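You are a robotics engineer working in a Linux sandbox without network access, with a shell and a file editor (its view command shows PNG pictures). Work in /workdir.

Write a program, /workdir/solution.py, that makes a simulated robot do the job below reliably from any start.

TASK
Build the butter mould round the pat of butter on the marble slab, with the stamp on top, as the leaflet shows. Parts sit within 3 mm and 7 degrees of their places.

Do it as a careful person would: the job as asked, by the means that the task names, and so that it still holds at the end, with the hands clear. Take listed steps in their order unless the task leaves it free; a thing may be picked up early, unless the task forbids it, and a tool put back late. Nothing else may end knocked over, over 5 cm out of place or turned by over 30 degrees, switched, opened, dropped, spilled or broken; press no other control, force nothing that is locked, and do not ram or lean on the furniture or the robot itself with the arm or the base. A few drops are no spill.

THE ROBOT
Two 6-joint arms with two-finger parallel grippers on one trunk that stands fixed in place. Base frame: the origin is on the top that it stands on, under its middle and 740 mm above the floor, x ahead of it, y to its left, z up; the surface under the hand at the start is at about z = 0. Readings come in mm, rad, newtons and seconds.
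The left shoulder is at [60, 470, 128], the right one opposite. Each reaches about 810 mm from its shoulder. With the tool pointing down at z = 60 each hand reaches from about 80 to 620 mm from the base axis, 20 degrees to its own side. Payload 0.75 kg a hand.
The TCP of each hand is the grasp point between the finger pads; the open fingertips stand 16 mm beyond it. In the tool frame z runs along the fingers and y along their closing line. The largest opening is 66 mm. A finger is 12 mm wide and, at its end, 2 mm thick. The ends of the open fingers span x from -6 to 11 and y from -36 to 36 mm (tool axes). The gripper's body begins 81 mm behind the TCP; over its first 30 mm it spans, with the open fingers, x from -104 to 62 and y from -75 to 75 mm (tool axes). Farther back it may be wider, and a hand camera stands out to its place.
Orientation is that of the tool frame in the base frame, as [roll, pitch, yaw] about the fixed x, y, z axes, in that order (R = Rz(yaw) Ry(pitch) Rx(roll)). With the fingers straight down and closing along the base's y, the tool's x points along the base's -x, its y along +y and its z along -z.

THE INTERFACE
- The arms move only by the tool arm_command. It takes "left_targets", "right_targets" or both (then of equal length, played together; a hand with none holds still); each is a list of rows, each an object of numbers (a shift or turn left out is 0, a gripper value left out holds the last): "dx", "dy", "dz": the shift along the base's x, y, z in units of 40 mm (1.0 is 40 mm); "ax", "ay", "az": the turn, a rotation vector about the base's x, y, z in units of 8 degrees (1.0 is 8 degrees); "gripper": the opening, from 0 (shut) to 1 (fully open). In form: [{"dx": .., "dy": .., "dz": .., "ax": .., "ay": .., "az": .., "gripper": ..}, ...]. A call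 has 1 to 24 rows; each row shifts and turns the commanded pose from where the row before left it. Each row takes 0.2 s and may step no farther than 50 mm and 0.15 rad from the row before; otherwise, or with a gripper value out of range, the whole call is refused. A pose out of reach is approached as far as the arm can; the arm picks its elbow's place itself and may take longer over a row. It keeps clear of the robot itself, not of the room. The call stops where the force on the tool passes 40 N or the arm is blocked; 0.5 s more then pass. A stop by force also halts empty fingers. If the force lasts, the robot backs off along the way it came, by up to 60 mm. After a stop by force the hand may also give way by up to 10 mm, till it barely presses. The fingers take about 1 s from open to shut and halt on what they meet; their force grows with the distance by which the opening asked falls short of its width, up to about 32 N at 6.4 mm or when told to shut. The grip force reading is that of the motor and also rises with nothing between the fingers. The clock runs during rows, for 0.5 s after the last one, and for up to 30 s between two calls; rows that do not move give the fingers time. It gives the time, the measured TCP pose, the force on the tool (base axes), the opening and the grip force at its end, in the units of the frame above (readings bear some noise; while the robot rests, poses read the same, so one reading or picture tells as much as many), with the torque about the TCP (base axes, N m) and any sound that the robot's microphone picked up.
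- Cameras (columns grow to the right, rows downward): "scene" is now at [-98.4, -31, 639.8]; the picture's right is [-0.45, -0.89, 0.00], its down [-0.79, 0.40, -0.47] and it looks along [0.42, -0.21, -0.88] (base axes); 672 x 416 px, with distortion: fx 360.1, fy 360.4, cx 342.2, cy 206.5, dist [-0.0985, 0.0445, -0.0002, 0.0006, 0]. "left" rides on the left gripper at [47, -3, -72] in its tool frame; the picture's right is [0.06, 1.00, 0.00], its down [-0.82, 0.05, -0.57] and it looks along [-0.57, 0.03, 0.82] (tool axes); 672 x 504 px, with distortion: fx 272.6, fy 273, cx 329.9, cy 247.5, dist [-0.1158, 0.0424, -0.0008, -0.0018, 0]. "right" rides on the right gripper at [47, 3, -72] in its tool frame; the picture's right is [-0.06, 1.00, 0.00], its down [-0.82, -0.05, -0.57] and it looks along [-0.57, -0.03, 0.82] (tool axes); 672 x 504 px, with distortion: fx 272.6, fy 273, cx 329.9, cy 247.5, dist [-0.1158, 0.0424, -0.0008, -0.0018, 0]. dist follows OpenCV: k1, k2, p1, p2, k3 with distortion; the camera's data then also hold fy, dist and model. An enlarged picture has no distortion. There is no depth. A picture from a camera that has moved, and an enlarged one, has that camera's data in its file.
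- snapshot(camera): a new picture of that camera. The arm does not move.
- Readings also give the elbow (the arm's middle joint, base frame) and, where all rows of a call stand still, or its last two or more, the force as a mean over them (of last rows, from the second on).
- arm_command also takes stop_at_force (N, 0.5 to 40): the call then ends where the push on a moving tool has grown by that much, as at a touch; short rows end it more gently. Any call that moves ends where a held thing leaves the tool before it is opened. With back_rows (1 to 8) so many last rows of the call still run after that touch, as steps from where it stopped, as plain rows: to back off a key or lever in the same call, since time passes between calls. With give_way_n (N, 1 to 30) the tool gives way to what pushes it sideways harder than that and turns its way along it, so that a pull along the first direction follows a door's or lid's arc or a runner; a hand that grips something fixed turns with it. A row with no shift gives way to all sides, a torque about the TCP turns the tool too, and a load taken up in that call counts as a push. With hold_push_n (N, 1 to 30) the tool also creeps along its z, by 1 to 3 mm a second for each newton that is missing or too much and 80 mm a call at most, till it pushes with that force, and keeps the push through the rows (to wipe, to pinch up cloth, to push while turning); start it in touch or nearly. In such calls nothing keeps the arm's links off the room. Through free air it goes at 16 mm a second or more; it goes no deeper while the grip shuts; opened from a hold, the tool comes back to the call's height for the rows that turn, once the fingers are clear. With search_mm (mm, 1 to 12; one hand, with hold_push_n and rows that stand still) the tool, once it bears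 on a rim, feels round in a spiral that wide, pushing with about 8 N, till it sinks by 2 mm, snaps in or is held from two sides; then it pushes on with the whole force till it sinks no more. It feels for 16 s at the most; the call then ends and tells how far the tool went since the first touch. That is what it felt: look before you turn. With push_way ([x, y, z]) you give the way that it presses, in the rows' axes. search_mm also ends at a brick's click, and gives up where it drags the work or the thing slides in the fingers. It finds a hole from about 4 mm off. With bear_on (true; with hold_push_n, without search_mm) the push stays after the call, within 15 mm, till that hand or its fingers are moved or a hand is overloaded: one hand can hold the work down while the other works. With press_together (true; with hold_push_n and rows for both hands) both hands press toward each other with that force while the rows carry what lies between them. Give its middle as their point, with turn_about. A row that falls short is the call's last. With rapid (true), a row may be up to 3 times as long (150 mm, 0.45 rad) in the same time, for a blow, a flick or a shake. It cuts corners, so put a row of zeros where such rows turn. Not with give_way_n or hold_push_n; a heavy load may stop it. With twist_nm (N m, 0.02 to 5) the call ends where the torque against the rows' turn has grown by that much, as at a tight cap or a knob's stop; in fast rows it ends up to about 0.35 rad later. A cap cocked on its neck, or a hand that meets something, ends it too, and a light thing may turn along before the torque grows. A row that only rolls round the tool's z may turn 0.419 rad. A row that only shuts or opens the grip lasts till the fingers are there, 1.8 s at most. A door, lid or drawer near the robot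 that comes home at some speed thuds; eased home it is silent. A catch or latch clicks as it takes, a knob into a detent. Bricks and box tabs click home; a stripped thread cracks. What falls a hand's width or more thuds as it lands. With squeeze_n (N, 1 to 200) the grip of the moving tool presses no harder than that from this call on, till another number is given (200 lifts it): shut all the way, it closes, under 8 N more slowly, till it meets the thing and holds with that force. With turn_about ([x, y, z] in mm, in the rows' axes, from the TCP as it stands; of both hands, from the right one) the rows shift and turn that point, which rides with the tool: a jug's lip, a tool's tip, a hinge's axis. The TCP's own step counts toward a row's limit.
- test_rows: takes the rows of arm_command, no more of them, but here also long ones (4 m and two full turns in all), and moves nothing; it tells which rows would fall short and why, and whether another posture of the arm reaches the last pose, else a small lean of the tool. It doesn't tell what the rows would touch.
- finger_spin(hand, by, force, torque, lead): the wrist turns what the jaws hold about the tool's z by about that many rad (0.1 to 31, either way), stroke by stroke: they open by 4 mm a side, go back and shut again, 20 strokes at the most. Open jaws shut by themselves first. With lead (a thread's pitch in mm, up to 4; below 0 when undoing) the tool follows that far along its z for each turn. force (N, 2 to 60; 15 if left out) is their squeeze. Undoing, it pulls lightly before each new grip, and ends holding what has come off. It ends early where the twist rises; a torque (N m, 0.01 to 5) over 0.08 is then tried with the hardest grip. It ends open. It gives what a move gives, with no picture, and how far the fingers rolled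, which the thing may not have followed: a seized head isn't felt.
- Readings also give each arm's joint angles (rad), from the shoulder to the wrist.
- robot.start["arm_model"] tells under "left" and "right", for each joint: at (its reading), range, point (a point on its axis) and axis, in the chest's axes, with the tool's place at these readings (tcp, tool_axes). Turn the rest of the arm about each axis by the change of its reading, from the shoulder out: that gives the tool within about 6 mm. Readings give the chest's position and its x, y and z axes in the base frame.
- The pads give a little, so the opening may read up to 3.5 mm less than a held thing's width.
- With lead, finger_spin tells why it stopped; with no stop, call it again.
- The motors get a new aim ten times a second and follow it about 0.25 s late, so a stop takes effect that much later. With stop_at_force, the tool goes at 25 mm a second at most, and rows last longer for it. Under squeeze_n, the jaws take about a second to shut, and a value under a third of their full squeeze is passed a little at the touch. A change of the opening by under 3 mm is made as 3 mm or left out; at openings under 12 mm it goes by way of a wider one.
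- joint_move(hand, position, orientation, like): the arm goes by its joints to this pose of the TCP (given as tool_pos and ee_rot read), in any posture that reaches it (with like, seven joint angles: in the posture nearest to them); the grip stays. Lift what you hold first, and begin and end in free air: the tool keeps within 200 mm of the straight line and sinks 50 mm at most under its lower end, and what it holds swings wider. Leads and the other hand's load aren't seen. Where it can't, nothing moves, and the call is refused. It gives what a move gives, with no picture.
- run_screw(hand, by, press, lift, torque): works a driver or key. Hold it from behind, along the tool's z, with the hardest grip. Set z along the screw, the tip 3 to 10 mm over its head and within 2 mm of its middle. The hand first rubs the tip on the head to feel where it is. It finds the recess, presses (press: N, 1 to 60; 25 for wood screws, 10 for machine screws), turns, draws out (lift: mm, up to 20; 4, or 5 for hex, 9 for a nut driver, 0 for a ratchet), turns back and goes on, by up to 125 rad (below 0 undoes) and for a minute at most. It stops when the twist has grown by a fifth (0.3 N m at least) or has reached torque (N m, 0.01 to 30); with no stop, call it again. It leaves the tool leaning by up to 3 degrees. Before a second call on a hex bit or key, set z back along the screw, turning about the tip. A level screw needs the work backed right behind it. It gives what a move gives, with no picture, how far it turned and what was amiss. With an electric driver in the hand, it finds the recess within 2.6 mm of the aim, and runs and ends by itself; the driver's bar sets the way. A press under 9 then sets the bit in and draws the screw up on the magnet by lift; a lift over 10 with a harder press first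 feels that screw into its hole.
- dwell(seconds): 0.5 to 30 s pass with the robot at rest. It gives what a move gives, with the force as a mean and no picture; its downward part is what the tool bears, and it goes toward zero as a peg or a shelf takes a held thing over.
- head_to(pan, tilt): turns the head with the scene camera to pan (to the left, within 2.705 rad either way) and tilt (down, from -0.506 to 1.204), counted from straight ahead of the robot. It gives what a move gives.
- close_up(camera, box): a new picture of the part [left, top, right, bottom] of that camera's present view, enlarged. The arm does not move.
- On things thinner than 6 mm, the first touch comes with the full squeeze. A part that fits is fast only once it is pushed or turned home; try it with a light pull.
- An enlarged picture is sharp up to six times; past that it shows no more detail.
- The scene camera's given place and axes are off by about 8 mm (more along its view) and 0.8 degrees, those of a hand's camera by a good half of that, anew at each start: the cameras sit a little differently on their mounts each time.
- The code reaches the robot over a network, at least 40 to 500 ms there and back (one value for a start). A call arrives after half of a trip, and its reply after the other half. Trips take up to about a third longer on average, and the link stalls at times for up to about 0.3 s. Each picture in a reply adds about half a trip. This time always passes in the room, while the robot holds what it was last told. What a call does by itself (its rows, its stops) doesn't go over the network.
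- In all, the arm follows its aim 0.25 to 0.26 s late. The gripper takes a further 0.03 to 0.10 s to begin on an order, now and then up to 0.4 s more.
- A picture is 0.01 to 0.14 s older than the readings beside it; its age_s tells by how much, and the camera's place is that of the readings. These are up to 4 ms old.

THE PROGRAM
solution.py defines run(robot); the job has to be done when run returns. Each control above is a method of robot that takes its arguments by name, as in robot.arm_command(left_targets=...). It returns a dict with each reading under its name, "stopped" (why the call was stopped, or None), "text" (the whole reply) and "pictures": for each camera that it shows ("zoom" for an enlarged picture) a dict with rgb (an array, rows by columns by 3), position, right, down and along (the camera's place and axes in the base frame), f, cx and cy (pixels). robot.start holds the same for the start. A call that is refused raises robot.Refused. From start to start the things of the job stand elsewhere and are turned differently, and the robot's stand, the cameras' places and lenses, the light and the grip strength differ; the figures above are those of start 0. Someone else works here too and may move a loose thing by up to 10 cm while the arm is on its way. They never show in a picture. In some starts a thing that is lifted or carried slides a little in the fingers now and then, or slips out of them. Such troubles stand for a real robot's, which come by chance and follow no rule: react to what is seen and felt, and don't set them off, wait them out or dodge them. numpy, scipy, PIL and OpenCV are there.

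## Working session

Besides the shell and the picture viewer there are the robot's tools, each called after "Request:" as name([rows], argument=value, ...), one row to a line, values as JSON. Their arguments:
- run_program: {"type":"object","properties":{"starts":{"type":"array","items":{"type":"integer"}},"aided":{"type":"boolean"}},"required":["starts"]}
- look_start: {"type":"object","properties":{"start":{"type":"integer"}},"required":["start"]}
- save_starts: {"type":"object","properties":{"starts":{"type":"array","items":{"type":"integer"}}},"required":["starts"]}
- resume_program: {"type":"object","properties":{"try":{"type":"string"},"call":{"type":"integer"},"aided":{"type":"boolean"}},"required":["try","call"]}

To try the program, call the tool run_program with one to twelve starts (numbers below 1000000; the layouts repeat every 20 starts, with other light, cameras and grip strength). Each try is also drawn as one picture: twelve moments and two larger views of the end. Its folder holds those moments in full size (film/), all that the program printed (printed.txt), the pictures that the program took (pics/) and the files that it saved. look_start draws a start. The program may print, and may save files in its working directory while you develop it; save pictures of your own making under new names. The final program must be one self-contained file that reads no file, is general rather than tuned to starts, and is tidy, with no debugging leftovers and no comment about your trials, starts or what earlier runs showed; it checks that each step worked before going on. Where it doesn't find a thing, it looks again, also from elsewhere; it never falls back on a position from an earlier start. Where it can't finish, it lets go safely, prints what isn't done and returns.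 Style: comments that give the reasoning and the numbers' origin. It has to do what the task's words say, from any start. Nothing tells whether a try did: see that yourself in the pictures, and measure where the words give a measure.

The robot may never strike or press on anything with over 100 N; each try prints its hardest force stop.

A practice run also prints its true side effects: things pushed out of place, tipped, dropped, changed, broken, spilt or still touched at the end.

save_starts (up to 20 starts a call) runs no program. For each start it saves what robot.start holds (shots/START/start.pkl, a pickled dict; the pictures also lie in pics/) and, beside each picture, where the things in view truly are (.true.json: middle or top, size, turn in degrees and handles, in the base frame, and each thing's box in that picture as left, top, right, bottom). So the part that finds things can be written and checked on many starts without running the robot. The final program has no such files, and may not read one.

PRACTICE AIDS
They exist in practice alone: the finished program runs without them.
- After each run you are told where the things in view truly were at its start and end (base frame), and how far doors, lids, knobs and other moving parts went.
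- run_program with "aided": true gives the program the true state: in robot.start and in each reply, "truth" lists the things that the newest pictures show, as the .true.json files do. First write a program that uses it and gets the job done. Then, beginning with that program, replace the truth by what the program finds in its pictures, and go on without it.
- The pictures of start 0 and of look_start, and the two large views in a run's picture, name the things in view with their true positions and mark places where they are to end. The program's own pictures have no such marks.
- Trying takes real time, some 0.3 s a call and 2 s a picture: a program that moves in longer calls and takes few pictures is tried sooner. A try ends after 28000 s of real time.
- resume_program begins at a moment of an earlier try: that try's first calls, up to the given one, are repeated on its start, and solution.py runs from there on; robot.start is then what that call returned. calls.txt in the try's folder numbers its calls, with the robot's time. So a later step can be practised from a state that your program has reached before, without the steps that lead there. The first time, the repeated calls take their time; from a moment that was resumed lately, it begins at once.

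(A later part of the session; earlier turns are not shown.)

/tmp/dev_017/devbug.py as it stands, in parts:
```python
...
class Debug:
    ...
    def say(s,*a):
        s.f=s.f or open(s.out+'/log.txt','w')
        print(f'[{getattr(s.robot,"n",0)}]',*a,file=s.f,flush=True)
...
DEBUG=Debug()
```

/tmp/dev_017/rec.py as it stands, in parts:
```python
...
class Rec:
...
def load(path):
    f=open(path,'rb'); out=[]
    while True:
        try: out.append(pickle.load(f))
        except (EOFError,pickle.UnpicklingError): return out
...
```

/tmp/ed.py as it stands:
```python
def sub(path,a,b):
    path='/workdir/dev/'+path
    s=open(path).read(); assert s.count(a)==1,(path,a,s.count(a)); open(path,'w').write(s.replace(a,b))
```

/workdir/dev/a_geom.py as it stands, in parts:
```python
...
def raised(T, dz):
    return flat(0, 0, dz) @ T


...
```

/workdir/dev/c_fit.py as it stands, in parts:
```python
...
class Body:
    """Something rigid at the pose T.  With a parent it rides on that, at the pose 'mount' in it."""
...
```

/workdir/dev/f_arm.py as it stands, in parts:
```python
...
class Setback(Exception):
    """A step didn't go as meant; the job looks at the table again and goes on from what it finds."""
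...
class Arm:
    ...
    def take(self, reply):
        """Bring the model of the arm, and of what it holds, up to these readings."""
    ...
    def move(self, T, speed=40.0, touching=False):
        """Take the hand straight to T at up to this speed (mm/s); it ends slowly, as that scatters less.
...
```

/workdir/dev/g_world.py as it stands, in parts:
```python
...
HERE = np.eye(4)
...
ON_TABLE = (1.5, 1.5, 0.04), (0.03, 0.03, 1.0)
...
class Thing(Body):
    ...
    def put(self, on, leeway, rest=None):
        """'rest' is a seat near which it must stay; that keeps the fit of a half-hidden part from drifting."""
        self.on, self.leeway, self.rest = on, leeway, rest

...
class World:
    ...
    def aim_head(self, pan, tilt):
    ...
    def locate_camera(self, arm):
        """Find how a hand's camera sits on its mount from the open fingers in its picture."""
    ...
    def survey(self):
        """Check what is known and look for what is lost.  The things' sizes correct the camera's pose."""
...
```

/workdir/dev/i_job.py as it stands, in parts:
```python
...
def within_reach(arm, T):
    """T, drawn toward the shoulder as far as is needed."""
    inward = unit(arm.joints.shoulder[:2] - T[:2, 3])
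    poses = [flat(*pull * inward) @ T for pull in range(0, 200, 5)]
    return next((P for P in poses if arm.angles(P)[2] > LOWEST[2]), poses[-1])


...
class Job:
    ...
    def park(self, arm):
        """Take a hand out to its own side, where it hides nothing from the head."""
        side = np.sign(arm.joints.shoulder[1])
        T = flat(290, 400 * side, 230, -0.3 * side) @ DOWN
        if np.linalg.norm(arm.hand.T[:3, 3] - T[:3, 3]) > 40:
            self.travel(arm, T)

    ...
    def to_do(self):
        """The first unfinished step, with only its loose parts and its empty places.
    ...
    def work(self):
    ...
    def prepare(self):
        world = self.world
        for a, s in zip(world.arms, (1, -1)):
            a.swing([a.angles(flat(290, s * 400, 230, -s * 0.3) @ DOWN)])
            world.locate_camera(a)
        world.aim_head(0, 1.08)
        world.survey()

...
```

```bash
cd /workdir; cat dev/g_world.py dev/h_plan.py
```

```text
from f_arm import *
from devbug import DEBUG
# ======================================================================
# The table and what is on it
# ======================================================================
HERE = np.eye(4)
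FLIP = flat(0, 0, 0, np.pi)
PINCH = flat(3, 0, 8)       # the middle of the pads' last 15 mm, in the tool's frame
# How far a thing may have gone since it was last seen: mm along, and degrees about, x, y and z.
ON_TABLE = (1.5, 1.5, 0.04), (0.03, 0.03, 1.0)
IN_SLOT = (0.6, 0.6, 0.3), (0.7, 0.7, 0.5)
SEATED = (1.0, 1.0, 0.4), (1.2, 1.2, 0.7)
LET_GO = (2.0, 2.0, 3.0), (3.0, 3.0, 3.0)
HELD = (1.0, 0.4, 1.0), (0.7, 2.0, 0.7)         # in the tool's axes: it swivels about the closing line


class Thing(Body):
    """A thing of the job.  It stands on, or is held by, the body 'on' (None: the table)."""

    def __init__(self, name, shape, on=None, T=None, leeway=ON_TABLE):
        super().__init__(name, shape, T)
        self.put(on, leeway)
        self.haunts = []        # where to look for it first if it gets lost, as (on, leeway, seat)

    @property
    def seat(self):
        """Its pose on what it stands on."""
        return self.T if self.on is None else inv(self.on.T) @ self.T

    def put(self, on, leeway, rest=None):
        """'rest' is a seat near which it must stay; that keeps the fit of a half-hidden part from drifting."""
        self.on, self.leeway, self.rest = on, leeway, rest

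    def tie(self, slack=1.0):
        about = inv(self.T) @ self.on.T @ PINCH if self.leeway is HELD else inv(pose(turn=turn_of(self.T)))
        return Tie(self, self.seat if self.rest is None else self.rest, *(slack * np.array(self.leeway)), self.on, about)


def resting(body, shift, turn):
    return Tie(body, body.T, (shift, shift, 0.04), (0.03, 0.03, turn))


class World:
    def __init__(self, robot):
        self.robot = robot
        self.arms = [Arm(robot, name) for name in ("left", "right")]
        self.head, self.head_error, self.overview = Body("head camera"), HERE, None
        self.post, self.leaflet = Body("mast", POST), Body("leaflet", LEAFLET)
        self.slab, self.stamp = Thing("slab", SLAB), Thing("stamp", STAMP_SHAPE)
        # The pat lies 4 mm up in its dish, and the boards stand 8 mm up in the slots of their blocks.
        self.pat = Thing("pat of butter", PAT, T=flat(0, 0, 4))
        self.dish = Thing("dish", DISH_SHAPE, self.pat)
        blocks = Thing("long block", SIDE_BLOCK), Thing("small block", END_BLOCK)
        self.sides = [Thing("long side", SIDE, blocks[0], flat(0, y, 8), IN_SLOT) for y in (-28, 28)]
        self.ends = [Thing("short end", END, blocks[1], flat(x, 0, 8), IN_SLOT) for x in (-27, 27)]
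        self.things = [self.slab, *blocks, *self.sides, *self.ends, self.pat, self.dish, self.stamp]
        self.lost = set(self.things) | {self.leaflet}
        self.surveyed = False

    @property
    def known(self):
        return [b for b in self.things if b not in self.lost]

    @property
    def fixtures(self):
        return [b for b in (self.post, self.leaflet) if b not in self.lost]

    @property
    def bodies(self):
        return self.known + self.fixtures + [b for arm in self.arms for b in arm.bodies]

    def group(self, thing):
        return [thing] + [b for b in self.things if b.on is thing]

    # ---------------------------------------------------------------- pictures
    def aim_head(self, pan, tilt):
        self.robot.head_to(pan=pan, tilt=tilt)
        self.robot.dwell(seconds=0.5)
        picture = self.robot.snapshot(camera="scene")["pictures"]["scene"]
        if self.overview is not None:
            self.head_error = inv(self.head_given) @ self.head.T
        self.head_given = camera_pose(picture)
        self.head.T = self.head_given @ self.head_error
        self.overview = View(picture, self.head)

    def close_up(self, things, margin=10):
        """An enlarged picture of these things from the head."""
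        px = self.overview.project(np.vstack([apply(b.place, b.shape.corners) for b in things]))
        size = np.array(self.overview.rgb.shape[1::-1], float)
        zoom = np.clip(np.min(size / (np.ptp(px, axis=0) + 2 * margin)), 1.2, 6)
        corner = np.clip((px.min(0) + px.max(0) - size / zoom) / 2, 0, size - size / zoom)
        reply = self.robot.close_up(camera="scene", box=[int(v) for v in np.r_[corner, corner + size / zoom]])
        return View(reply["pictures"]["zoom"], self.head)

    def hand_view(self, arm):
        return View(self.robot.snapshot(camera=arm.name)["pictures"][arm.name], arm.camera)

    def locate_camera(self, arm):
        """Find how a hand's camera sits on its mount from the open fingers in its picture."""
        view = self.hand_view(arm)
        view.camera = loose = Body("camera", T=arm.camera.place)
        fit = Fit([view], arm.fingers, arm.fingers, [Tie(loose, loose.T, (3, 3, 6), 0.4)])
        fit.solve((50, 35, 20, 12, 7, 4, 3))
        found = all(fit.shows(finger) for finger in arm.fingers)
        if found:
            arm.camera.mount = inv(arm.hand.T) @ loose.T
        return found

    def look(self, arm, focus):
        """Measure the hand and the things round it in one fit to the hand's and the head's pictures.

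        The things in 'focus' have to show, and no neighbour may have gone.
        """
        views = [self.hand_view(arm), self.close_up(focus)]
        near = [b for b in self.known if b in focus or np.linalg.norm((b.T - arm.hand.T)[:2, 3]) < 260]
        before = [(b, b.T) for b in self.known + [arm.hand]]
        riding = arm.bodies[:3] + [arm.load] * (arm.load is not None)
        for slack in (1, 3):
            ties = [arm.tie(slack)] + [b.tie(slack) for b in self.known]
            if slack > 1 or np.linalg.norm(arm.q - arm.last_seen) > 0.3 or not arm.seen:
                grip = inv(arm.hand.T) @ riding[-1].place
                align(views[0], arm.hand, [b for b in self.known + self.fixtures if b not in riding], riding)
                if arm.load is not None:
                    arm.load.T = arm.hand.T @ grip
            fit = Fit(views, near, self.bodies, ties).solve((30, 18, 10, 6, 4, 3) if slack == 1 else (60, 40, 25, 15, 8, 5, 3))
            good, total = np.sum([fit.support(b, views[0], 0.6) for b in near if b is not arm.load], 0)
            absent = [b for b in near if fit.misses(b, 0.5 if b in focus else 0.35, views[0] if b is arm.load else None)]
            DEBUG.look(self, arm, fit, views, near, absent)
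            if (good >= 0.45 * total or total < 20) and not absent:
                arm.learn(fit.doubt[fit.columns(arm.hand), fit.columns(arm.hand)])
                return fit
            for body, T in before:
                body.T = T
        raise Setback("not seen where expected: " + (", ".join(b.name for b in absent) or "the hand"))

    # ---------------------------------------------------------------- finding
    def free_masks(self):
        """The colour masks of the overview, with the known things blotted out."""
        blot = np.ones(self.overview.rgb.shape[:2], np.uint8)
        for body in self.known:
            for solid in body.shape.solids:
                if FAMILY[solid.colour] in (BROWN, YELLOW):
                    px = self.overview.project(apply(body.T, solid.corners))
                    cv2.fillConvexPoly(blot, cv2.convexHull(np.round(px).astype(np.int32)), 0)
        return [m * blot for m in colour_families(self.overview)]

    def behind_leaflet(self, T):
        x, y, _ = apply(inv(self.leaflet.T), T[:3, 3])
        return self.leaflet not in self.lost and y > -96 and abs(x) < 210 + 0.3 * (y + 96)

    def find(self, group):
        """Look for a thing with all that stood on it; the best matches are checked in close-ups."""
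        origin = flat(*group[0].T[:2, 3], 0, yaw_of(group[0].T))
        pieces = [(b.shape, inv(origin) @ b.T) for b in group if b is not self.dish]
        family = FAMILY[pieces[0 if group[0] is self.slab else -1][0].colour]
        others = [b for b in self.bodies if b not in group]
        carrier = Body("group")
        riders = [Body(b.name, b.shape, parent=carrier, mount=inv(origin) @ b.T) for b in group]
        telling = [r for r in riders if r.shape.colour not in (BLOCK, ROBOT)] or riders
        head, first = self.head.T, len(self.known) == 0
        yaws = FULL_TURN if self.surveyed else HALF_TURN
        for score, T in candidates(self.overview, self.free_masks(), pieces, family, yaws, 5):
            if score < 0.45 or self.behind_leaflet(T):
                continue
            view = None
            for twist in (0, -18, 18):      # a small, round thing's yaw is unsure in the overview
                carrier.T = T @ flat(0, 0, 0, twist * DEG)
                view = view or self.close_up(riders)
                # The first thing found also shows, by its size, how far off the camera is.
                ties = [resting(carrier, 6, 8)] + [Tie(self.head, head, (4, 4, 16), 0.4)] * first
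                fit = Fit([view], riders, riders + others, ties).solve((45, 30, 20, 14, 9, 6, 4))
                DEBUG.fit(fit)
                if all(fit.shows(r, 0.6, 1.0) for r in telling):
                    for body, rider in zip(group, riders):
                        body.T = rider.place
                    self.lost -= set(group)
                    return view
                self.head.T = head
        return None

    def find_at_haunts(self, thing):
        for on, leeway, seat in thing.haunts:
            thing.put(on, leeway)
            thing.T = seat if on is None else on.T @ seat
            view = self.close_up([thing], 20)
            fit = Fit([view], [thing], self.bodies + [thing], [thing.tie(3)]).solve((30, 20, 12, 7, 4, 3))
            DEBUG.fit(fit)
            if fit.shows(thing, 0.7):
                self.lost.discard(thing)
                return view
        thing.put(None, ON_TABLE)
        thing.T = HERE
        return None

    def find_leaflet(self):
        facing, foot = np.arange(-126, -53, 6) * DEG, flat(0, 96)
        for score, T in candidates(self.overview, self.free_masks(), [(LEAFLET_FOOT, foot)], PALE, facing, 2):
            card = Body("leaflet", LEAFLET, T @ foot)
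            fit = Fit([self.overview], [card], [card] + self.known, [resting(card, 15, 4)])
            if score > 0.6 and fit.solve((20, 12, 7, 4)).shows(card, 0.4):
                self.leaflet.T = card.T
                self.lost.discard(self.leaflet)
                return

    def face_notches(self, side, views):
        """Turn a long side's model so that its notches are where the pictures show them."""
        unlike = np.zeros(2)
        for view, (k, y), x in itertools.product(views, enumerate((3.6, -3.6)), (-45, 45)):
            spots = apply(side.T, [(x + dx, y, 62) for dx in (-3.5, 0, 3.5, -10, 10)])
            eye, px = view.camera.place[:3, 3], view.project(spots)
            depth = cast(eye, unit(spots - eye), self.bodies)[0]
            if view.inside(px, 2).all() and np.all(depth > np.linalg.norm(spots - eye, axis=1) - 3):
                rgb = view.colours(px[None])[0]
                unlike[k] += np.abs(rgb[:3] - rgb[3:].mean(0)).mean()
        DEBUG.say("notches", unlike)
        if unlike[1] > unlike[0]:
            side.T = side.T @ FLIP

    def survey(self):
        """Check what is known and look for what is lost.  The things' sizes correct the camera's pose."""
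        self.overview = View(self.robot.snapshot(camera="scene")["pictures"]["scene"], self.head)
        views, bases = [], [b for b in self.things if b.on is None]
        for base in bases:
            group = [b for b in self.group(base) if b not in self.lost and len(b.shape.edges)]
            if group:
                views.append(self.close_up(group))
                fit = Fit(views[-1:], group, self.bodies, [b.tie(2) for b in self.group(base)])
                fit.solve((20, 12, 7, 4, 3))
                DEBUG.fit(fit)
                for thing in filter(fit.misses, group):
                    self.lost |= set(self.group(thing))
        views += [self.find_at_haunts(b) for b in self.things if b in self.lost and b.haunts]
        for base in [b for b in self.things if b.on is None]:
            if base in self.lost:
                views.append(self.find(self.group(base)))
            if base is self.slab:
                self.find_leaflet()
        views = [v for v in views if v is not None]
        standing = [b for b in self.known if b.leeway is not HELD]
        if not self.surveyed and not self.lost:
            ties = [Tie(self.head, self.head_given, (7, 7, 14), 0.8)]
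            ties += [resting(b, 20, 2) if b.on is None and b is not self.pat else b.tie() for b in standing if b is not self.pat]
            ties += [Tie(self.pat, self.pat.T, (20, 20, 0.1), (0.03, 0.03, 2))]
            fit = Fit(views, standing, self.bodies, ties).solve((10, 7, 5, 4, 3))
            DEBUG.fit(fit)
            self.find_leaflet()
            self.surveyed = True
        for side in self.sides:
            if side in standing and side.on is not self.slab:
                self.face_notches(side, views)
from g_world import *
# ======================================================================
# Planning: grips, clearances and ways
# ======================================================================


def gap(a, b, enough=40.0):
    """About how far apart two bodies are (never overrated by much); at most 'enough'."""
    for one, other in ((a, b), (b, a)):
        T = inv(other.place) @ one.place
        if np.linalg.norm(apply(T, one.shape.middle) - other.shape.middle) > a.shape.radius + b.shape.radius + enough:
            break
        points = apply(T, one.shape.wire)
        corners = other.shape.corners
        points = points[np.all((points > corners.min(0) - enough) & (points < corners.max(0) + enough), 1)]
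        if len(points):
            heights = points @ other.shape.planes[:, :3].T + other.shape.planes[:, 3]
            enough = min(enough, np.maximum.reduceat(heights, other.shape.firsts, axis=1).min())
    return enough


def clearance(movers, obstacles):
    """The least gap between these bodies and the obstacles or the table."""
    least = min(apply(m.place, m.shape.corners)[:, 2].min() for m in movers)
    for mover, obstacle in itertools.product(movers, obstacles):
        least = gap(mover, obstacle, min(least, 40.0))
    return least


def hand_at(T, opening):
    """The palm and the two fingers of a hand at T."""
    return [Body("palm", PALM, T)] + [Body("finger", FINGERS[s], T @ flat(0, s * opening / 2)) for s in (-1, 1)]


class Hold:
    """A way to hold a kind of thing: pinched at a point, across a width, from any of several sides.

    'closing' gives the frames (in the thing's) whose y is the closing line and whose z is the way that
    the fingers point when they are not tilted.
    """

    def __init__(self, point, closing, width, opening, squeeze=200):
        self.frames = [pose(point) @ R for R in closing]
        self.width, self.opening, self.squeeze = width, opening, squeeze

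    def grips(self, tilts):
        """The tool's poses in the thing's frame, with their tilts about the closing line."""
        return [(F @ pose(turn=(0, tilt, 0)) @ inv(PINCH), tilt) for F in self.frames for tilt in tilts]


def from_above(*degrees):
    return [flat(0, 0, 0, d * DEG) @ DOWN for d in degrees]


# The fingertips stand 7.6 mm beyond the pinch.  On a long side they stay 4 mm above the pat's top, on
# an end 8 mm.  Soft food dents from about 7 N, and the pat weighs little over 1 N.
HOLDS = {SIDE: Hold((0, 0, 58), from_above(0, 180), 11, 30),
         END: Hold((0, 0, 52), from_above(90, 270), 8, 28),
         PAT: Hold((0, 0, 19), from_above(0, 180), 45, 66, squeeze=4),
         STAMP_SHAPE: Hold((0, 0, 44), from_above(*range(0, 360, 30)), 27, 52)}
TILTS = np.arange(-48, 49, 6) * DEG
ABOVE = 40.0        # how far a thing is lifted straight out of its place, or comes straight down into it


SPOT = Shape([prism([(65, 0), (65, 60)], ROBOT)])       # room to put any part down in


class Plan:
    def __init__(self, arm, thing, hold, grip, goal, cost):
        self.arm, self.thing, self.hold, self.grip, self.goal, self.cost = arm, thing, hold, grip, goal, cost


def strain(arm, T, margin=0.0):
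    """How awkward a pose is for the arm: near a joint's limit, or far out; infinite if out of reach."""
    q = arm.angles(T)
    room = np.minimum(q - LOWEST, HIGHEST - q)
    return np.inf if room.min() < -margin else float(np.sum(np.exp(-room / 0.2)))


def takings(world, thing, hold, start):
    """The ways to take hold of a thing at 'start', as (arm, grip, cost)."""
    options = []
    for arm, (grip, tilt) in itertools.product(world.arms, hold.grips(TILTS)):
        cost = (tilt / (25 * DEG)) ** 2 + strain(arm, start @ grip)
        if np.isfinite(cost) and arm.reaches(raised(start @ grip, ABOVE)):
            options.append((arm, grip, cost))
    return options


def plan_move(world, thing, goals, passes, start=None):
    """The easiest way for either arm to take the thing to one of the goals; None if there is none.

    'passes' are the poses, in a goal's frame, that it goes through on its way in.  It is taken at
    'start'; without that, where it now is, and a thing in the hand keeps its grip.
    """
    hold, holder = HOLDS[thing.shape], next((a for a in world.arms if a.load is thing and start is None), None)
    start = thing.T if start is None else start
    options = []
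    for arm, grip, taking in [(holder, inv(thing.T) @ holder.hand.T, 0)] if holder else takings(world, thing, hold, start):
        for goal in goals:
            margin = 0.07 if holder else 0      # a grip comes out a few degrees off its plan
            cost = taking + 2 * strain(arm, goal @ grip, margin)
            if np.isfinite(cost) and all(np.isfinite(strain(arm, goal @ P @ grip, margin + 0.04)) for P in passes):
                options.append(Plan(arm, thing, hold, grip, goal, cost))
    others = [b for b in world.known + world.fixtures if b is not thing]
    best = None
    for plan in sorted(options, key=lambda p: p.cost):
        if best is not None and plan.cost > best.cost:
            break
        for T, opening in ((plan.goal, hold.width + 10), (start, hold.opening))[:1 if holder else 2]:
            palm, *fingers = hand_at(T @ plan.grip, opening)
            room = min(clearance([palm], others + [Body("part", thing.shape, T)]) - 8, 4 * clearance(fingers, others) - 2)
            plan.cost += np.inf if room < -6 * bool(holder) else 2 * np.exp(-room / 6)
        if np.isfinite(plan.cost) and (best is None or plan.cost < best.cost):
            best = plan
    return best


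def plan_relay(world, thing, goals, passes):
    """The first of two moves, for a thing that no arm can take to its goal in one."""
    others = [b for b in world.known + world.fixtures if b is not thing]
    if thing is world.pat:      # food is put down only on the slab
        spots = [world.slab.T @ flat(x, 0, 24) for x in (0, -40, 40)]
    else:
        spots = [flat(x, y) for x in range(140, 380, 40) for y in range(-200, 201, 40)]
        room = [clearance([Body("spot", SPOT, raised(T, 20))], others) for T in spots]
        spots = sorted((T for T, r in zip(spots, room) if r > 5), key=lambda T: np.hypot(T[0, 3] - 220, T[1, 3]))[:10]
    options = []
    for spot, yaw in itertools.product(spots, np.arange(0, 360 if thing.shape is SIDE else 180, 30) * DEG):
        stop = spot @ flat(0, 0, 0, yaw)
        first = plan_move(world, thing, [stop], [flat(0, 0, ABOVE)])
        second = first and plan_move(world, thing, goals, passes, stop)
        if second:
            options.append((first.cost + second.cost, first))
            if options[-1][0] < 1.5:
                break
    return min(options, key=lambda o: o[0], default=(0, None))[1]


def route(world, arm, T, opening):
    """Joint readings by which the hand, with its load, gets to T well clear of everything."""
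    other = next(a for a in world.arms if a is not arm)
    obstacles = [b for b in world.known + world.fixtures if b is not arm.load] + other.bodies

    def room(q):
        hand = arm.true_pose(q)
        movers = hand_at(hand, opening)
        if arm.load is not None:
            movers.append(Body("load", arm.load.shape, hand @ inv(arm.hand.T) @ arm.load.T))
        return clearance(movers, obstacles)

    def detour(q, rise, pull):
        hand = arm.true_pose(q)
        inward = unit(arm.joints.shoulder[:2] - hand[:2, 3])
        return np.clip(arm.angles(flat(*pull * inward, rise) @ hand), LOWEST, HIGHEST)

    start, end = arm.q, arm.angles(T)
    ends = [(arm.true_pose(q), room(q)) for q in (start, end)]
    best = (-np.inf, None)
    for rise, pull, lead in itertools.product((0, 30, 60, 100), (0, 40, 100), (0.12, 0)):
        stations = [detour(start + s * (end - start), rise, pull) for s in (lead, 1 - lead)] + [end]
        spare = np.inf
        for a, b in zip([start] + stations, stations):
            for q in np.linspace(a, b, int(np.abs(b - a) @ (25, 25, 20, 10, 10, 5)) + 2)[1:]:
                # On the way the hand may be 2 cm off; near either end it is known as well as it is there.
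                need = min([28] + [0.8 * r + 0.1 * np.linalg.norm(offset(E, arm.true_pose(q)) * (1, 1, 1, 100, 100, 100))
                                   for E, r in ends])
                spare = min(spare, room(q) - need)
            if spare < best[0]:
                break
        best = max(best, (spare, stations), key=lambda b: b[0])
        if spare > 0:
            break
    DEBUG.say("route", rise, pull, lead, round(best[0], 1), [round(r) for _, r in ends])
    if best[0] < -12:
        raise Setback(f"no clear way for the {arm.name} arm")
    return best[1]
```

```bash
cd /workdir; cat dev/i_job.py; cat dev/devbug.py dev/rec.py; cat /tmp/score.py /tmp/ed.py
```

```text
from h_plan import *
# ======================================================================
# The job
# ======================================================================
IN_DEGREES = np.array([1, 1, 1, DEG, DEG, DEG])


def askew(shift, degrees=(0, 0, 0), pivot=(0, 0, 0)):
    """A pose near a thing's place: turned about one of its points, then shifted."""
    return pose(np.add(shift, pivot), np.multiply(degrees, DEG)) @ pose(np.negative(pivot))


def within_reach(arm, T):
    """T, drawn toward the shoulder as far as is needed."""
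    inward = unit(arm.joints.shoulder[:2] - T[:2, 3])
    poses = [flat(*pull * inward) @ T for pull in range(0, 200, 5)]
    return next((P for P in poses if arm.angles(P)[2] > LOWEST[2]), poses[-1])


def within(T, aim, close):
    """T is nearer to the aim than 'close': mm along, and degrees about, the aim's axes."""
    return bool(np.all(np.abs(offset(aim, T) / IN_DEGREES) < close))


Stage = namedtuple("Stage", "past_x past_y depth roll pitch need", defaults=(None,))


class Entry:
    """A way into an opening that is tighter than the arm can aim.

    The part is tilted so that one corner leads.  That corner goes below the rim short of the walls, and
    is then drawn against them, which lines up all the rest.  All is in the frame of the part's place;
    'play' is the way from there to these walls.  Each stage aims the corner so far past the walls and
    below the rim, at a roll and pitch (degrees), and has worked if it gets deeper than 'need'.
    The first stage hovers, the second dips, and the last brings in the whole foot.
    """

    def __init__(self, rim, corner, play, *stages):
        self.rim, self.corner, self.play, self.stages = rim, corner, np.array(play), [Stage(*s) for s in stages]
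        self.toward = np.sign(self.play)

    def at(self, stage):
        shift = self.play + self.toward * stage[:2]
        return askew((*shift, self.rim - stage.depth), (stage.roll, stage.pitch, 0), self.corner)

    def hover(self, **changes):
        return self.at(self.stages[0]._replace(**changes))


# A groove leaves a side 1 mm each way along it and 0.3 mm across.  The side leans away from the pat, and
# at 8 degrees both of its lower edges are in from a depth of 1.5 mm on.
GROOVE_ENTRIES = {end: Entry(10, (64 * end, -5.5, 0), (end, -0.3),
                             (-6, -1.7, -5, 8, 6 * end), (-6, -1.7, 1.5, 8, 6 * end), (-6, 2.5, 3.5, 8, 6 * end, 2.2),
                             (1.5, 0.8, 6, 0, 6 * end, 3), (1, 0, 8.5, 0, 1.2 * end, 1.2)) for end in (-1, 1)}
# The sides lean over under very little force, so the ends and the stamp hardly press them.
NOTCH_ENTRY = Entry(52, (0, 28.2, 0), (0, 0.8),
                    (0, -2.2, -5, -8, 0), (0, -2.2, 3, -8, 0), (0, 0.5, 4, -8, 0, 1.2), (0, 0.2, 9, -1.5, 0, 1.2))
# The stamp passes the tops of the ends first, and those of the sides 14 mm lower.
STAMP_ENTRIES = (Entry(30, (40, 0, 0), (1, 0),
                       (-3, 0, -5, 0, 5), (-3, 0, 3, 0, 5), (1, 0, 4, 0, 5, 1.2), (0.3, 0, 8, 0, 1, 1.2)),
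                 Entry(16, (0, 24, 0), (0, 1),
                       (0, -2, -5, -5, 0), (0, -1.5, 2, -5, 0), (0, 0.1, 3, -5, 0, 0.8), (0, 0.1, 7, -1, 0, 1.2)))


class Step:
    """One step of the leaflet: its parts, and their places in the slab's frame, each in all its ways round."""

    def __init__(self, parts, places, passes, put):
        self.parts, self.places, self.passes, self.put = parts, places, passes, put


def both_ways(T):
    return [T, T @ FLIP]


class Job:
    def __init__(self, robot):
        self.world = w = World(robot)
        # The slab's top is at 24, its grooves are 10 deep, the pat is 36 high, and the notches are 90 apart.
        self.steps = [
            Step([w.pat], [both_ways(flat(0, 0, 24))], [flat(0, 0, 30)], self.put_pat),
            Step(w.sides, [[turn @ flat(0, -30.5, 14)] for turn in (HERE, FLIP)],
                 [entry.hover() for entry in GROOVE_ENTRIES.values()] + [flat(0, 0, 54)], self.put_side),
            Step(w.ends, [both_ways(flat(x, 0, 24)) for x in (-45, 45)], [NOTCH_ENTRY.hover()], self.put_end),
            Step([w.stamp], [both_ways(flat(0, 0, 60))], [entry.hover() for entry in STAMP_ENTRIES], self.put_stamp)]

    # ---------------------------------------------------------------- moving
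    def travel(self, arm, T):
        arm.swing(route(self.world, arm, within_reach(arm, T), arm.width))

    def park(self, arm):
        """Take a hand out to its own side, where it hides nothing from the head."""
        side = np.sign(arm.joints.shoulder[1])
        T = flat(290, 400 * side, 230, -0.3 * side) @ DOWN
        if np.linalg.norm(arm.hand.T[:3, 3] - T[:3, 3]) > 40:
            self.travel(arm, T)

    def steer(self, arm, body, aim, focus, close):
        """Move and look until the body (the hand or its load) is within 'close' of aim().

        Each move scatters by a millimetre or two.  The readings are right over such short ways, so they
        serve for the corrections between the pictures.
        """
        for _ in range(3):
            for _ in range(4):
                arm.move(aim() @ inv(body.T) @ arm.hand.T)
                DEBUG.say("    move", offset(aim(), body.T) / IN_DEGREES)
                if within(body.T, aim(), close):
                    break
            self.world.look(arm, focus)
            DEBUG.say("steer", offset(aim(), body.T) / IN_DEGREES)
            if within(body.T, aim(), 1.25 * np.array(close)):
                return
        if not within(body.T, aim(), 3 * np.array(close)):
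            raise Setback(f"the {body.name} does not get to where it should")

    def pick(self, plan):
        world, arm, thing, hold = self.world, plan.arm, plan.thing, plan.hold
        for other in world.arms:
            if other is not arm:
                self.park(other)
        self.travel(arm, raised(thing.T @ plan.grip, 70))
        arm.grip(hold.opening)
        world.look(arm, [thing])
        self.steer(arm, arm.hand, lambda: raised(thing.T @ plan.grip, 32), [thing], (4, 3, 6, 2, 3, 2))
        self.steer(arm, arm.hand, lambda: thing.T @ plan.grip, [thing], (2.5, 1.3, 1.6, 1, 2, 1))
        arm.grip(0, squeeze_n=hold.squeeze)
        DEBUG.say("gripped", arm.width, DEBUG.robot.last[arm.name + "_grip_force"])
        if not hold.width - 4.5 < arm.width < hold.width + 2:
            arm.grip(hold.opening)
            raise Setback(f"the fingers did not close on the {thing.name}")
        thing.haunts = [(thing.on, thing.leeway, thing.seat), (world.slab, SEATED, inv(world.slab.T) @ plan.goal)]
        for rider in world.group(thing)[1:]:
            rider.put(None, ON_TABLE)
        # The fingers have drawn it to their middle.
        aside = offset(arm.hand.T, thing.T @ plan.grip)[1]
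        thing.T = flat(*-aside * arm.hand.T[:3, 1]) @ thing.T
        arm.load = thing
        thing.put(arm.hand, HELD)
        arm.move(raised(arm.hand.T, ABOVE))
        world.look(arm, [thing])
        DEBUG.say("in hand", offset(plan.grip, inv(thing.T) @ arm.hand.T) / IN_DEGREES)

    def let_go(self, arm, base, rest):
        """Open the fingers a little, and leave straight upward.  'rest' is where the load will settle, if known."""
        thing, arm.load = arm.load, None
        if rest is None:
            thing.put(base, LET_GO)
        elif base is None:
            thing.put(None, ON_TABLE)
        else:
            thing.put(base, SEATED, inv(base.T) @ rest)
        thing.T = thing.T if rest is None else rest
        arm.grip(min(arm.width + 14, FULL_OPENING))
        arm.move(within_reach(arm, raised(arm.hand.T, 45)))
        self.world.look(arm, [thing])

    def bring(self, arm, T, focus):
        self.travel(arm, T @ inv(arm.load.T) @ arm.hand.T)
        self.world.look(arm, focus)

    def push(self, arm, T, speed=12):
        """Aim the load at T, whatever it meets on the way: the soft joints give, at 1 to 3 N a mm."""
        arm.move(T @ inv(arm.load.T) @ arm.hand.T, speed, touching=True)

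    def set_down(self, arm, place, base, close):
        """Stand the load gently on a level top, within 'close' of place()."""
        thing, focus = arm.load, [arm.load] + [base] * (base is not None)
        self.bring(arm, raised(place(), 45), focus)
        self.steer(arm, thing, lambda: raised(place(), 14), focus, (3, 3, 4, 1.5, 1.5, 2))
        for leniency in (1, 1, 1.2, 1.5, 2):
            self.steer(arm, thing, lambda: raised(place(), 4), focus, (close, close, 2, 1, 1, close))
            self.push(arm, raised(place(), 0.3))
            if offset(place(), thing.T)[2] > 1.8:
                self.push(arm, raised(place(), -1.2))
            self.world.look(arm, focus)
            DEBUG.say("down", offset(place(), thing.T) / IN_DEGREES, DEBUG.force(arm))
            if within(thing.T, place(), leniency * np.array((close, close, 2.2, 3, 3, 2 * close))):
                break
            arm.move(raised(arm.hand.T, 4))
        x, y, z, _, _, yaw = offset(place(), thing.T)
        self.let_go(arm, base, place() @ flat(x, y, 0, yaw) if z < 5 else None)

    def feel_in(self, arm, place, entry):
        """Go through an entry's stages.  Where friction holds the corner back, the aim moves on."""
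        thing, extra = arm.load, np.zeros(3)
        foot = thing.shape.corners[thing.shape.corners[:, 2] == 0]
        self.push(arm, place() @ entry.at(entry.stages[1]))
        for stage in entry.stages[2:]:
            for _ in range(4):
                self.push(arm, place() @ flat(*extra) @ entry.at(stage), 8)
                self.world.look(arm, [thing, self.world.slab])
                T = inv(place()) @ thing.T
                corner = apply(T, entry.corner)
                past = ((corner - entry.corner)[:2] - entry.play) * entry.toward
                depth = entry.rim - (apply(T, foot)[:, 2].max() if stage is entry.stages[-1] else corner[2])
                DEBUG.say("entry", entry.stages.index(stage), offset(place(), thing.T) / IN_DEGREES, "past", past, "depth", round(depth, 1), extra)
                pressed = np.array(stage[:2]) > 0
                short = pressed & (past < (-1.2, -0.7))
                if depth > stage.need and (stage is entry.stages[-1] or not short.any()):
                    break
                if np.any(pressed & (past > 1.2)) and corner[2] > entry.rim - 0.5:
                    return False        # it stands on the rim, beyond the opening
                extra += np.r_[1.8 * short * entry.toward, -1.2 * (depth < 0.5 or not short.any())]
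            else:
                return False
            extra *= (0.5, 0.5, 0)
        return True

    def enter(self, arm, place, entry):
        """Bring the whole foot of the load below the rim of an opening."""
        focus = [arm.load, self.world.slab]
        for _ in range(5):
            self.steer(arm, arm.load, lambda: place() @ entry.hover(), focus, (1.5, 1.1, 2, 1, 1, 0.6))
            if self.feel_in(arm, place, entry):
                return
            DEBUG.say("AGAIN")
            arm.move(raised(arm.hand.T, 9))
            self.world.look(arm, focus)
        raise Setback(f"the {arm.load.name} does not go in")

    def seat(self, arm, place, heights):
        """Guide a board down, aiming at these heights above its place, and let go once it is home."""
        thing, focus = arm.load, [arm.load, self.world.slab]
        for z in heights:
            self.push(arm, raised(place(), z), 20)
            self.world.look(arm, focus)
            DEBUG.say("seat", z, offset(place(), thing.T) / IN_DEGREES, DEBUG.force(arm), arm.width)
            if offset(place(), thing.T)[2] < 1.5:
                return self.let_go(arm, self.world.slab, place())
        self.let_go(arm, self.world.slab, None)

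    # ---------------------------------------------------------------- the steps
    def put_pat(self, arm, place):
        self.set_down(arm, lambda: self.world.slab.T @ place, self.world.slab, 1.1)

    def put_side(self, arm, place):
        world, side = self.world, arm.load
        # Both sides go toward the same end of their grooves, the one that the pat is nearer to.
        first = next((b for b in world.sides if b.on is world.slab), world.pat)
        end = np.copysign(1, offset(world.slab.T @ place, first.T)[0])
        entry = GROOVE_ENTRIES[end]
        self.bring(arm, world.slab.T @ place @ flat(0, -8, 70), [side, world.slab])
        # It comes down beside the pat, which stands 36 mm high, well to the outside.
        self.steer(arm, side, lambda: world.slab.T @ place @ entry.hover(past_y=4, depth=-9),
                   [side, world.slab], (3, 2.5, 4, 2, 2, 1))
        self.enter(arm, lambda: world.slab.T @ place, entry)
        self.seat(arm, lambda: world.slab.T @ place @ flat(0.8 * end, 0), (-1.5, -4, -7))

    def notch_line(self, place, height):
        """An end's place, set right between the two notches as they now stand at this height of the sides."""
        T = self.world.slab.T @ place
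        notches = [min((apply(inv(T) @ b.T, (x, 3.5, height)) for x in (-45, 45)), key=lambda p: abs(p[0]))
                   for b in self.world.sides]
        a, b = sorted(notches, key=lambda p: p[1])
        return T @ flat(*(a + b)[:2] / 2, 0, -np.arctan2(*(b - a)[:2]))

    def put_end(self, arm, place):
        self.bring(arm, raised(self.notch_line(place, 62), 85), [arm.load, self.world.slab])
        self.enter(arm, lambda: self.notch_line(place, 62), NOTCH_ENTRY)
        self.seat(arm, lambda: self.notch_line(place, 0), (25, -1, -4, -7))

    def cavity(self, place):
        """The stamp's place, set right between the four boards as they now stand."""
        T = self.world.slab.T @ place
        middle = [np.mean([apply(inv(T) @ b.T, (0, 0, 62)) for b in pair], 0)
                  for pair in (self.world.ends, self.world.sides)]
        return T @ flat(middle[0][0], middle[1][1])

    def put_stamp(self, arm, place):
        stamp, slab = arm.load, self.world.slab
        self.bring(arm, raised(self.cavity(place), 65), [stamp, slab])
        stamp.put(arm.hand, HELD, stamp.seat)       # inside the mould little of it shows
        for entry in STAMP_ENTRIES:
            self.enter(arm, lambda: self.cavity(place), entry)
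        # It ends over the slab's middle, so that no side stays leaning, and is let go just short of the pat.
        self.steer(arm, stamp, lambda: raised(slab.T @ place, 3), [stamp, slab], (1.4, 1.1, 1.8, 2, 2, 1.5))
        x, y, _, _, _, yaw = offset(slab.T @ place, stamp.T)
        self.let_go(arm, slab, slab.T @ place @ flat(x, y, 0, yaw))

    # ---------------------------------------------------------------- the order of work
    def sits(self, thing, ways, limit):
        """The thing's middle is within 'limit' mm of its place, and it is turned by less than 5 degrees."""
        if thing in self.world.lost or thing.leeway is HELD:
            return False
        middle = pose(thing.shape.middle)
        misses = [offset(self.world.slab.T @ place @ middle, thing.T @ middle) / IN_DEGREES for place in ways]
        return any(np.linalg.norm(m[:3]) < limit and np.linalg.norm(m[3:]) < 5 for m in misses)

    def to_do(self):
        """The first unfinished step, with only its loose parts and its empty places.

        The task's 3 mm get a margin for the measurement.  A part that later ones enclose is partly hidden,
        but cannot stray far, so more is allowed for it.
        """
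        first, limit = None, 2.6
        for step in reversed(self.steps):
            empty = [ways for ways in step.places if not any(self.sits(b, ways, limit) for b in step.parts)]
            if empty:
                loose = [b for b in step.parts if not any(self.sits(b, ways, limit) for ways in step.places)]
                first = Step(loose, empty, step.passes, step.put)
            if len(empty) < len(step.places):
                limit = 4.0
        return first

    def goals(self, places):
        return [self.world.slab.T @ place for ways in places for place in ways]

    def choose(self, step):
        """Pair the parts with the places so that the moves are easiest in all; gives the one to begin with.

        A move to a stop on the way is marked as not direct.
        """
        world, best = self.world, None
        held = next((arm.load for arm in world.arms if arm.load), None)
        if held and held not in step.parts:
            own = next(s for s in self.steps if held in s.parts)
            return plan_relay(world, held, self.goals(own.places), own.passes), False
        for order in itertools.permutations(step.parts):
            moves = [(plan_move(world, thing, self.goals([ways]), step.passes), thing, ways)
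                     for thing, ways in zip(order, step.places)]
            costs = [plan.cost if plan else 20 for plan, _, _ in moves]
            if best is None or sum(costs) < best[0]:
                best = sum(costs), moves[order.index(held) if held else int(np.argmin(costs))]
        plan, thing, ways = best[1]
        return (plan, True) if plan else (plan_relay(world, thing, self.goals([ways]), step.passes), False)

    def work(self):
        world = self.world
        while step := self.to_do():
            plan, direct = self.choose(step)
            if plan is None:
                raise Setback(f"no arm can bring the {step.parts[0].name}")
            DEBUG.say("PLAN", plan.thing.name, plan.arm.name, round(plan.cost, 1), direct, plan.goal[:3, 3])
            place = inv(world.slab.T) @ plan.goal
            if plan.arm.load is None:
                self.pick(plan)
            if direct:
                step.put(plan.arm, place)
            else:
                self.set_down(plan.arm, lambda: plan.goal, world.slab if plan.thing is world.pat else None, 3)
            DEBUG.say("PUT", plan.thing.name, offset(world.slab.T @ place, plan.thing.T) / IN_DEGREES)

    def prepare(self):
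        world = self.world
        for a, s in zip(world.arms, (1, -1)):
            a.swing([a.angles(flat(290, s * 400, 230, -s * 0.3) @ DOWN)])
            world.locate_camera(a)
        world.aim_head(0, 1.08)
        world.survey()

    def recover(self):
        world = self.world
        reply = world.robot.dwell(seconds=2.0)      # fingers that have lost their load get time to shut
        for arm in world.arms:
            arm.take(reply)
            if arm.load is not None and arm.width < 3:
                world.lost.add(arm.load)
                arm.load.put(None, ON_TABLE)
                arm.load = None
            if arm.hand.T[2, 3] < 170:
                arm.move(within_reach(arm, raised(arm.hand.T, min(70, 180 - arm.hand.T[2, 3]))))
        for arm in world.arms:
            self.park(arm)
        world.survey()
        if world.lost - {world.leaflet}:
            raise Setback("not found: " + ", ".join(b.name for b in world.lost))
"""Development only."""
import numpy as np, cv2, time, os
np.set_printoptions(precision=2,suppress=True,linewidth=200)
class Debug:
    n=0; robot=None; save=True; out='.'
    f=None
    def say(s,*a):
        s.f=s.f or open(s.out+'/log.txt','w')
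        print(f'[{getattr(s.robot,"n",0)}]',*a,file=s.f,flush=True)
    def pic(s,fit,tag):
        from dbg import draw; from mont import mont
        if s.save:
            s.n+=1; mont([draw(fit,v) for v in fit.views],min(3,len(fit.views)),f'{s.out}/dbg_{getattr(s.robot,"n",0):03d}_{s.n:03d}_{tag}.jpg')
    def fit(s,fit):
        s.say('fit',' '.join(f'{b.name}{fit.support(b,None,1.0)}' for b in fit.targets)); s.pic(fit,'fit'); s.truth()
    def look(s,w,arm,fit,views,near,absent):
        from a_geom import offset
        d=offset(arm.true_pose(arm.q),arm.hand.T)*[1,1,1,57.3,57.3,57.3]
        s.say('  look',arm.name,'surprise',d,' '.join(f'{b.name.split()[-1]}:%d/%d,%d/%d'%(fit.support(b,views[0],.5)+fit.support(b,views[1],.5)) for b in near if fit.support(b)[1]),'ABSENT' if absent else '',*[b.name for b in absent]); s.pic(fit,'look'); s.truth()
    def force(s,arm): return np.array(s.robot.last[arm.name+'_force'])
    prev={}
    def truth(s):
        tr=s.robot.truth or []
        for t in tr:
            c=np.array(t['centre'],float); old=s.prev.setdefault(t['name'],[])
            if not any(np.linalg.norm(c-o[0])<8 and abs(t.get('tilt',0)-o[1])<10 for o in old[-3:]):
                old.append((c,t.get('tilt',0))); s.say('      TRUTH',t['name'],t['centre'],'yaw',t.get('yaw'),'tilt',t.get('tilt'))
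DEBUG=Debug()
"""Development only: record the calls of a run, and replay them."""
import pickle, zlib, time, numpy as np, cv2
class Rec:
    def __init__(s,robot): s._r=robot; s.start=robot.start; s.Refused=robot.Refused; s.f=open('rec.pkl','wb'); pickle.dump(('start',{},robot.start),s.f); s.n=0; s.last=robot.start; s.truth=robot.start.get('truth')
    def __getattr__(s,name):
        def call(**kw):
            r=getattr(s._r,name)(**kw); s.n+=1
            if r.get('truth'): s.truth=r['truth']
            pickle.dump((name,kw,r),s.f); s.f.flush()
            if 't' in r: s.last=r
            return r
        return call
def load(path):
    f=open(path,'rb'); out=[]
    while True:
        try: out.append(pickle.load(f))
        except (EOFError,pickle.UnpicklingError): return out
class End(BaseException): pass
class Replay:
    class Refused(Exception): pass
    def __init__(s,path,stop=None): s.L=load(path); s.start=s.L[0][2]; s.n=0; s.last=s.start; s.stop=stop or len(s.L)-1; s.truth=s.start.get('truth')
    def __getattr__(s,name):
        def call(**kw):
            if s.n>=s.stop: raise End('end of record')
            s.n+=1; n,k,r=s.L[s.n]
            if n!=name: raise End(f'diverged at {s.n}: {n} vs {name}')
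            if 't' in r: s.last=r
            return r
        return call
"""last true pose of each part against its place; and the troubles in the log"""
import sys,re,glob; sys.path.insert(0,'/workdir/dev')
from a_geom import *
from rec import load
NOM={'butter':(0,0,42),'stamp':(0,0,88),'side+':(0,30.5,45),'side-':(0,-30.5,45),'end+':(45,0,57),'end-':(-45,0,57)}
for d in sorted(glob.glob(f'/workdir/runs/{sys.argv[1]}_*')):
    L=load(d+'/rec.pkl'); S=None; last={}
    for i,(n,k,r) in enumerate(L):
        tr=r.get('truth') or []
        for t in tr:
            if 'slab' in t['name']: S=flat(*t['centre'][:2],0,t['yaw']*DEG); sy=t['yaw']
        for t in tr:
            if S is None or not any(w in t['name'] for w in ('mould','pat of','stamp')): continue
            p=apply(inv(S),t['centre'])
            if np.abs(p[:2]).max()>70: continue
            key=t['name'].split()[-1]+('' if 'butter' in t['name'] else '+-'[int(p[1 if 'side' in t['name'] else 0]<0)])
            last[key]=(np.linalg.norm(p-NOM[key]),abs((t['yaw']-sy+90)%180-90),t['tilt'])
    log=open(d+'/log.txt').read()
    print(d.split('/')[-1],len(L),' '.join(f'{k}:{last[k][0]:.1f}/{max(last[k][1:]):.0f}' if k in last else k+':-' for k in NOM),'again',log.count('AGAIN'),'absent',log.count('ABSENT'),'setb',log.count('SETBACK'))
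def sub(path,a,b):
    path='/workdir/dev/'+path
    s=open(path).read(); assert s.count(a)==1,(path,a,s.count(a)); open(path,'w').write(s.replace(a,b))
```

```bash
cd /workdir; cp -r dev /tmp/dev_018; ls shots | head -30; ls shots/0 shots/0/pics; python3 - <<'E'
import json,pickle,numpy as np
for s in range(20):
    st=pickle.load(open(f'/workdir/shots/{s}/start.pkl','rb'))
    seen={}
    import glob
    for f in glob.glob(f'/workdir/shots/{s}/pics/*.true.json'):
        d=json.load(open(f))
        d=d if isinstance(d,list) else d.get('things',d)
        for t in d:
            if 'leaf' in t['name'] or 'card' in t['name']: seen[t['name']]=t
    print(s,st['left_tool_pos'],st['right_tool_pos'],[(k,v.get('centre'),v.get('yaw'),v.get('size')) for k,v in seen.items()])
E
```

```text
0
1
10
11
12
13
14
15
16
17
18
19
2
3
4
5
6
7
8
9
shots/0:
pics
start.pkl

shots/0/pics:
000_left.json
000_left.png
000_left.true.json
000_right.json
000_right.png
000_right.true.json
000_scene.json
000_scene.png
000_scene.true.json
0 [340.4, 89.5, 216.7] [314.7, -159.5, 240.7] [('leaflet', [566.0, -101.0, 133.0], -89.0, [420.0, 193.0, 265.0])]
1 [345.8, 67.4, 215.5] [295.0, -194.3, 291.4] [('leaflet', [530.0, -184.0, 133.0], -96.0, [420.0, 193.0, 265.0])]
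2 [310.5, 167.5, 265.7] [324.9, -136.9, 217.5] [('leaflet', [618.0, -146.0, 133.0], -92.0, [420.0, 193.0, 265.0])]
3 [396.1, 332.7, 217.6] [342.9, -81.1, 216.4] [('leaflet', [585.0, -35.0, 133.0], -98.0, [420.0, 193.0, 265.0])]
4 [328.7, 126.7, 217.3] [324.1, -138.4, 217.1] [('leaflet', [524.0, 18.0, 133.0], -99.0, [420.0, 193.0, 265.0])]
5 [326.9, 347.1, 260.5] [395.6, -469.7, 203.3] [('leaflet', [482.0, -1.0, 133.0], -94.0, [420.0, 193.0, 265.0])]
6 [387.2, 290.9, 217.5] [353.0, -26.2, 203.5] [('leaflet', [467.0, -92.0, 133.0], -92.0, [420.0, 193.0, 265.0])]
7 [318.9, 150.4, 217.7] [332.4, -117.6, 216.9] [('leaflet', [630.0, -131.0, 133.0], -91.0, [420.0, 193.0, 265.0])]
8 [276.8, 81.3, 271.7] [325.0, -138.3, 253.8] [('leaflet', [592.0, -12.0, 133.0], -92.0, [420.0, 193.0, 265.0])]
9 [320.5, 147.2, 217.8] [330.5, -122.1, 256.5] [('leaflet', [638.0, 9.0, 133.0], -85.0, [420.0, 193.0, 265.0])]
10 [341.0, 87.4, 216.8] [310.3, -167.4, 247.5] [('leaflet', [608.0, -131.0, 133.0], -88.0, [420.0, 193.0, 265.0])]
11 [310.5, 168.8, 274.4] [272.1, -95.6, 278.1] [('leaflet', [581.0, -85.0, 133.0], -91.0, [420.0, 193.0, 265.0])]
12 [300.1, 187.0, 245.4] [348.7, -54.9, 216.2] [('leaflet', [515.0, -111.0, 133.0], -94.0, [420.0, 193.0, 265.0])]
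13 [292.9, 198.4, 272.8] [326.5, -132.7, 216.3] [('leaflet', [513.0, 4.0, 133.0], -92.0, [420.0, 193.0, 265.0])]
14 [326.3, 134.0, 248.7] [312.2, -164.8, 277.6] [('leaflet', [555.0, -173.0, 133.0], -88.0, [420.0, 193.0, 265.0])]
15 [331.6, 119.3, 216.2] [311.7, -166.3, 267.0] [('leaflet', [612.0, -139.0, 133.0], -96.0, [420.0, 193.0, 265.0])]
16 [355.4, 218.7, 218.2] [287.4, -28.2, 244.0] [('leaflet', [590.0, 11.0, 133.0], -94.0, [420.0, 193.0, 265.0])]
17 [363.6, 204.8, 217.7] [320.8, -145.8, 217.4] [('leaflet', [577.0, -94.0, 133.0], -86.0, [420.0, 193.0, 265.0])]
18 [356.0, 405.4, 325.5] [395.7, -470.4, 203.4] []
19 [387.9, 442.8, 240.8] [395.6, -470.1, 203.4] [('leaflet', [546.0, 88.0, 133.0], -92.0, [420.0, 193.0, 265.0])]
```

```bash
cd /workdir; cat > /tmp/e1.py <<'E'
import sys; sys.path.insert(0,'/tmp')
from ed import sub
sub('i_job.py','''        thing, extra = arm.load, np.zeros(3)
''','''        thing, extra, lined_up = arm.load, np.zeros(3), np.zeros(2, bool)
''')
sub('i_job.py','''                if depth > stage.need and (stage is entry.stages[-1] or not short.any()):
                    break''','''                if depth > stage.need and not np.any(short & ~lined_up):
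                    break''')
sub('i_job.py','''            extra *= (0.5, 0.5, 0)
''','''            extra, lined_up = extra * (0.5, 0.5, 0), lined_up | pressed
''')
s=open('/workdir/dev/i_job.py').read()
i=s.index('    def prepare(self):')
s=s[:i]+'''    def stand_back(self):
        """Take both hands up and aside, with whatever they still hold."""
        world = self.world
        reply = world.robot.dwell(seconds=2.0)      # fingers that have lost their load get time to shut
        for arm in world.arms:
            arm.take(reply)
            if arm.load is not None and arm.width < 3:
                world.lost.add(arm.load)
                arm.load.put(None, ON_TABLE)
                arm.load = None
            if arm.hand.T[2, 3] < 170:
                arm.move(within_reach(arm, raised(arm.hand.T, min(70, 180 - arm.hand.T[2, 3]))))
        for arm in world.arms:
            self.park(arm)

    def take_stock(self):
        """Find out how everything stands, looking from elsewhere for what doesn't show."""
        world = self.world
        self.stand_back()
        for arm in world.arms:
            if arm not in self.located and world.locate_camera(arm):
                self.located.add(arm)
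        for pan in (0, 0.4, -0.4):
            world.aim_head(pan, 1.08)
            world.survey()
            if world.lost <= {world.leaflet}:
                return
        raise Setback("not found: " + ", ".join(b.name for b in world.lost))


def run(robot):
    job = Job(robot)
    for _ in range(8):
        try:
            job.take_stock()
            if job.to_do() is None:
                print("The mould is built.")
                return
            job.work()
        except (Setback, robot.Refused) as trouble:
            print("Looking again:", trouble)
            DEBUG.say("SETBACK", trouble)
'''
s=s.replace('''        self.world = w = World(robot)
''','''        self.world = w = World(robot)
        self.located = set()
''')
open('/workdir/dev/i_job.py','w').write(s)
sub('g_world.py','''        self.robot.head_to(pan=pan, tilt=tilt)
''','''        if (pan, tilt) == self.gaze:
            return
        self.gaze = pan, tilt
        self.robot.head_to(pan=pan, tilt=tilt)
''')
sub('g_world.py','''self.head, self.head_error, self.overview = Body("head camera"), HERE, None''','''self.head, self.head_error, self.overview, self.gaze = Body("head camera"), HERE, None, None''')
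E
python3 /tmp/e1.py; cat > solution.py <<'E'
import sys; sys.path.insert(0,'/workdir/dev')
import i_job
from i_job import DEBUG
from rec import Rec
import time
def run(robot):
    t0=time.time()
    robot=DEBUG.robot=Rec(robot)
    i_job.run(robot)
    print(time.time()-t0)
E
python3 -c "import solution"; df -h /workdir | tail -1; du -sh runs; du -sh runs/018_start8; ls runs/018_start8 | head -20
```

```text
/dev/vda        252G  5.7G   76G   7% /
3.8G	runs
259M	runs/018_start8
calls.txt
dbg_009_001_fit.jpg
dbg_010_002_fit.jpg
dbg_011_003_fit.jpg
dbg_012_004_fit.jpg
dbg_013_005_fit.jpg
dbg_013_006_fit.jpg
dbg_017_007_look.jpg
dbg_020_008_look.jpg
dbg_023_009_look.jpg
dbg_027_010_look.jpg
dbg_030_011_look.jpg
dbg_034_012_look.jpg
dbg_037_013_look.jpg
dbg_040_014_look.jpg
dbg_044_015_look.jpg
dbg_049_016_look.jpg
dbg_052_017_look.jpg
dbg_056_018_look.jpg
dbg_060_019_look.jpg
```

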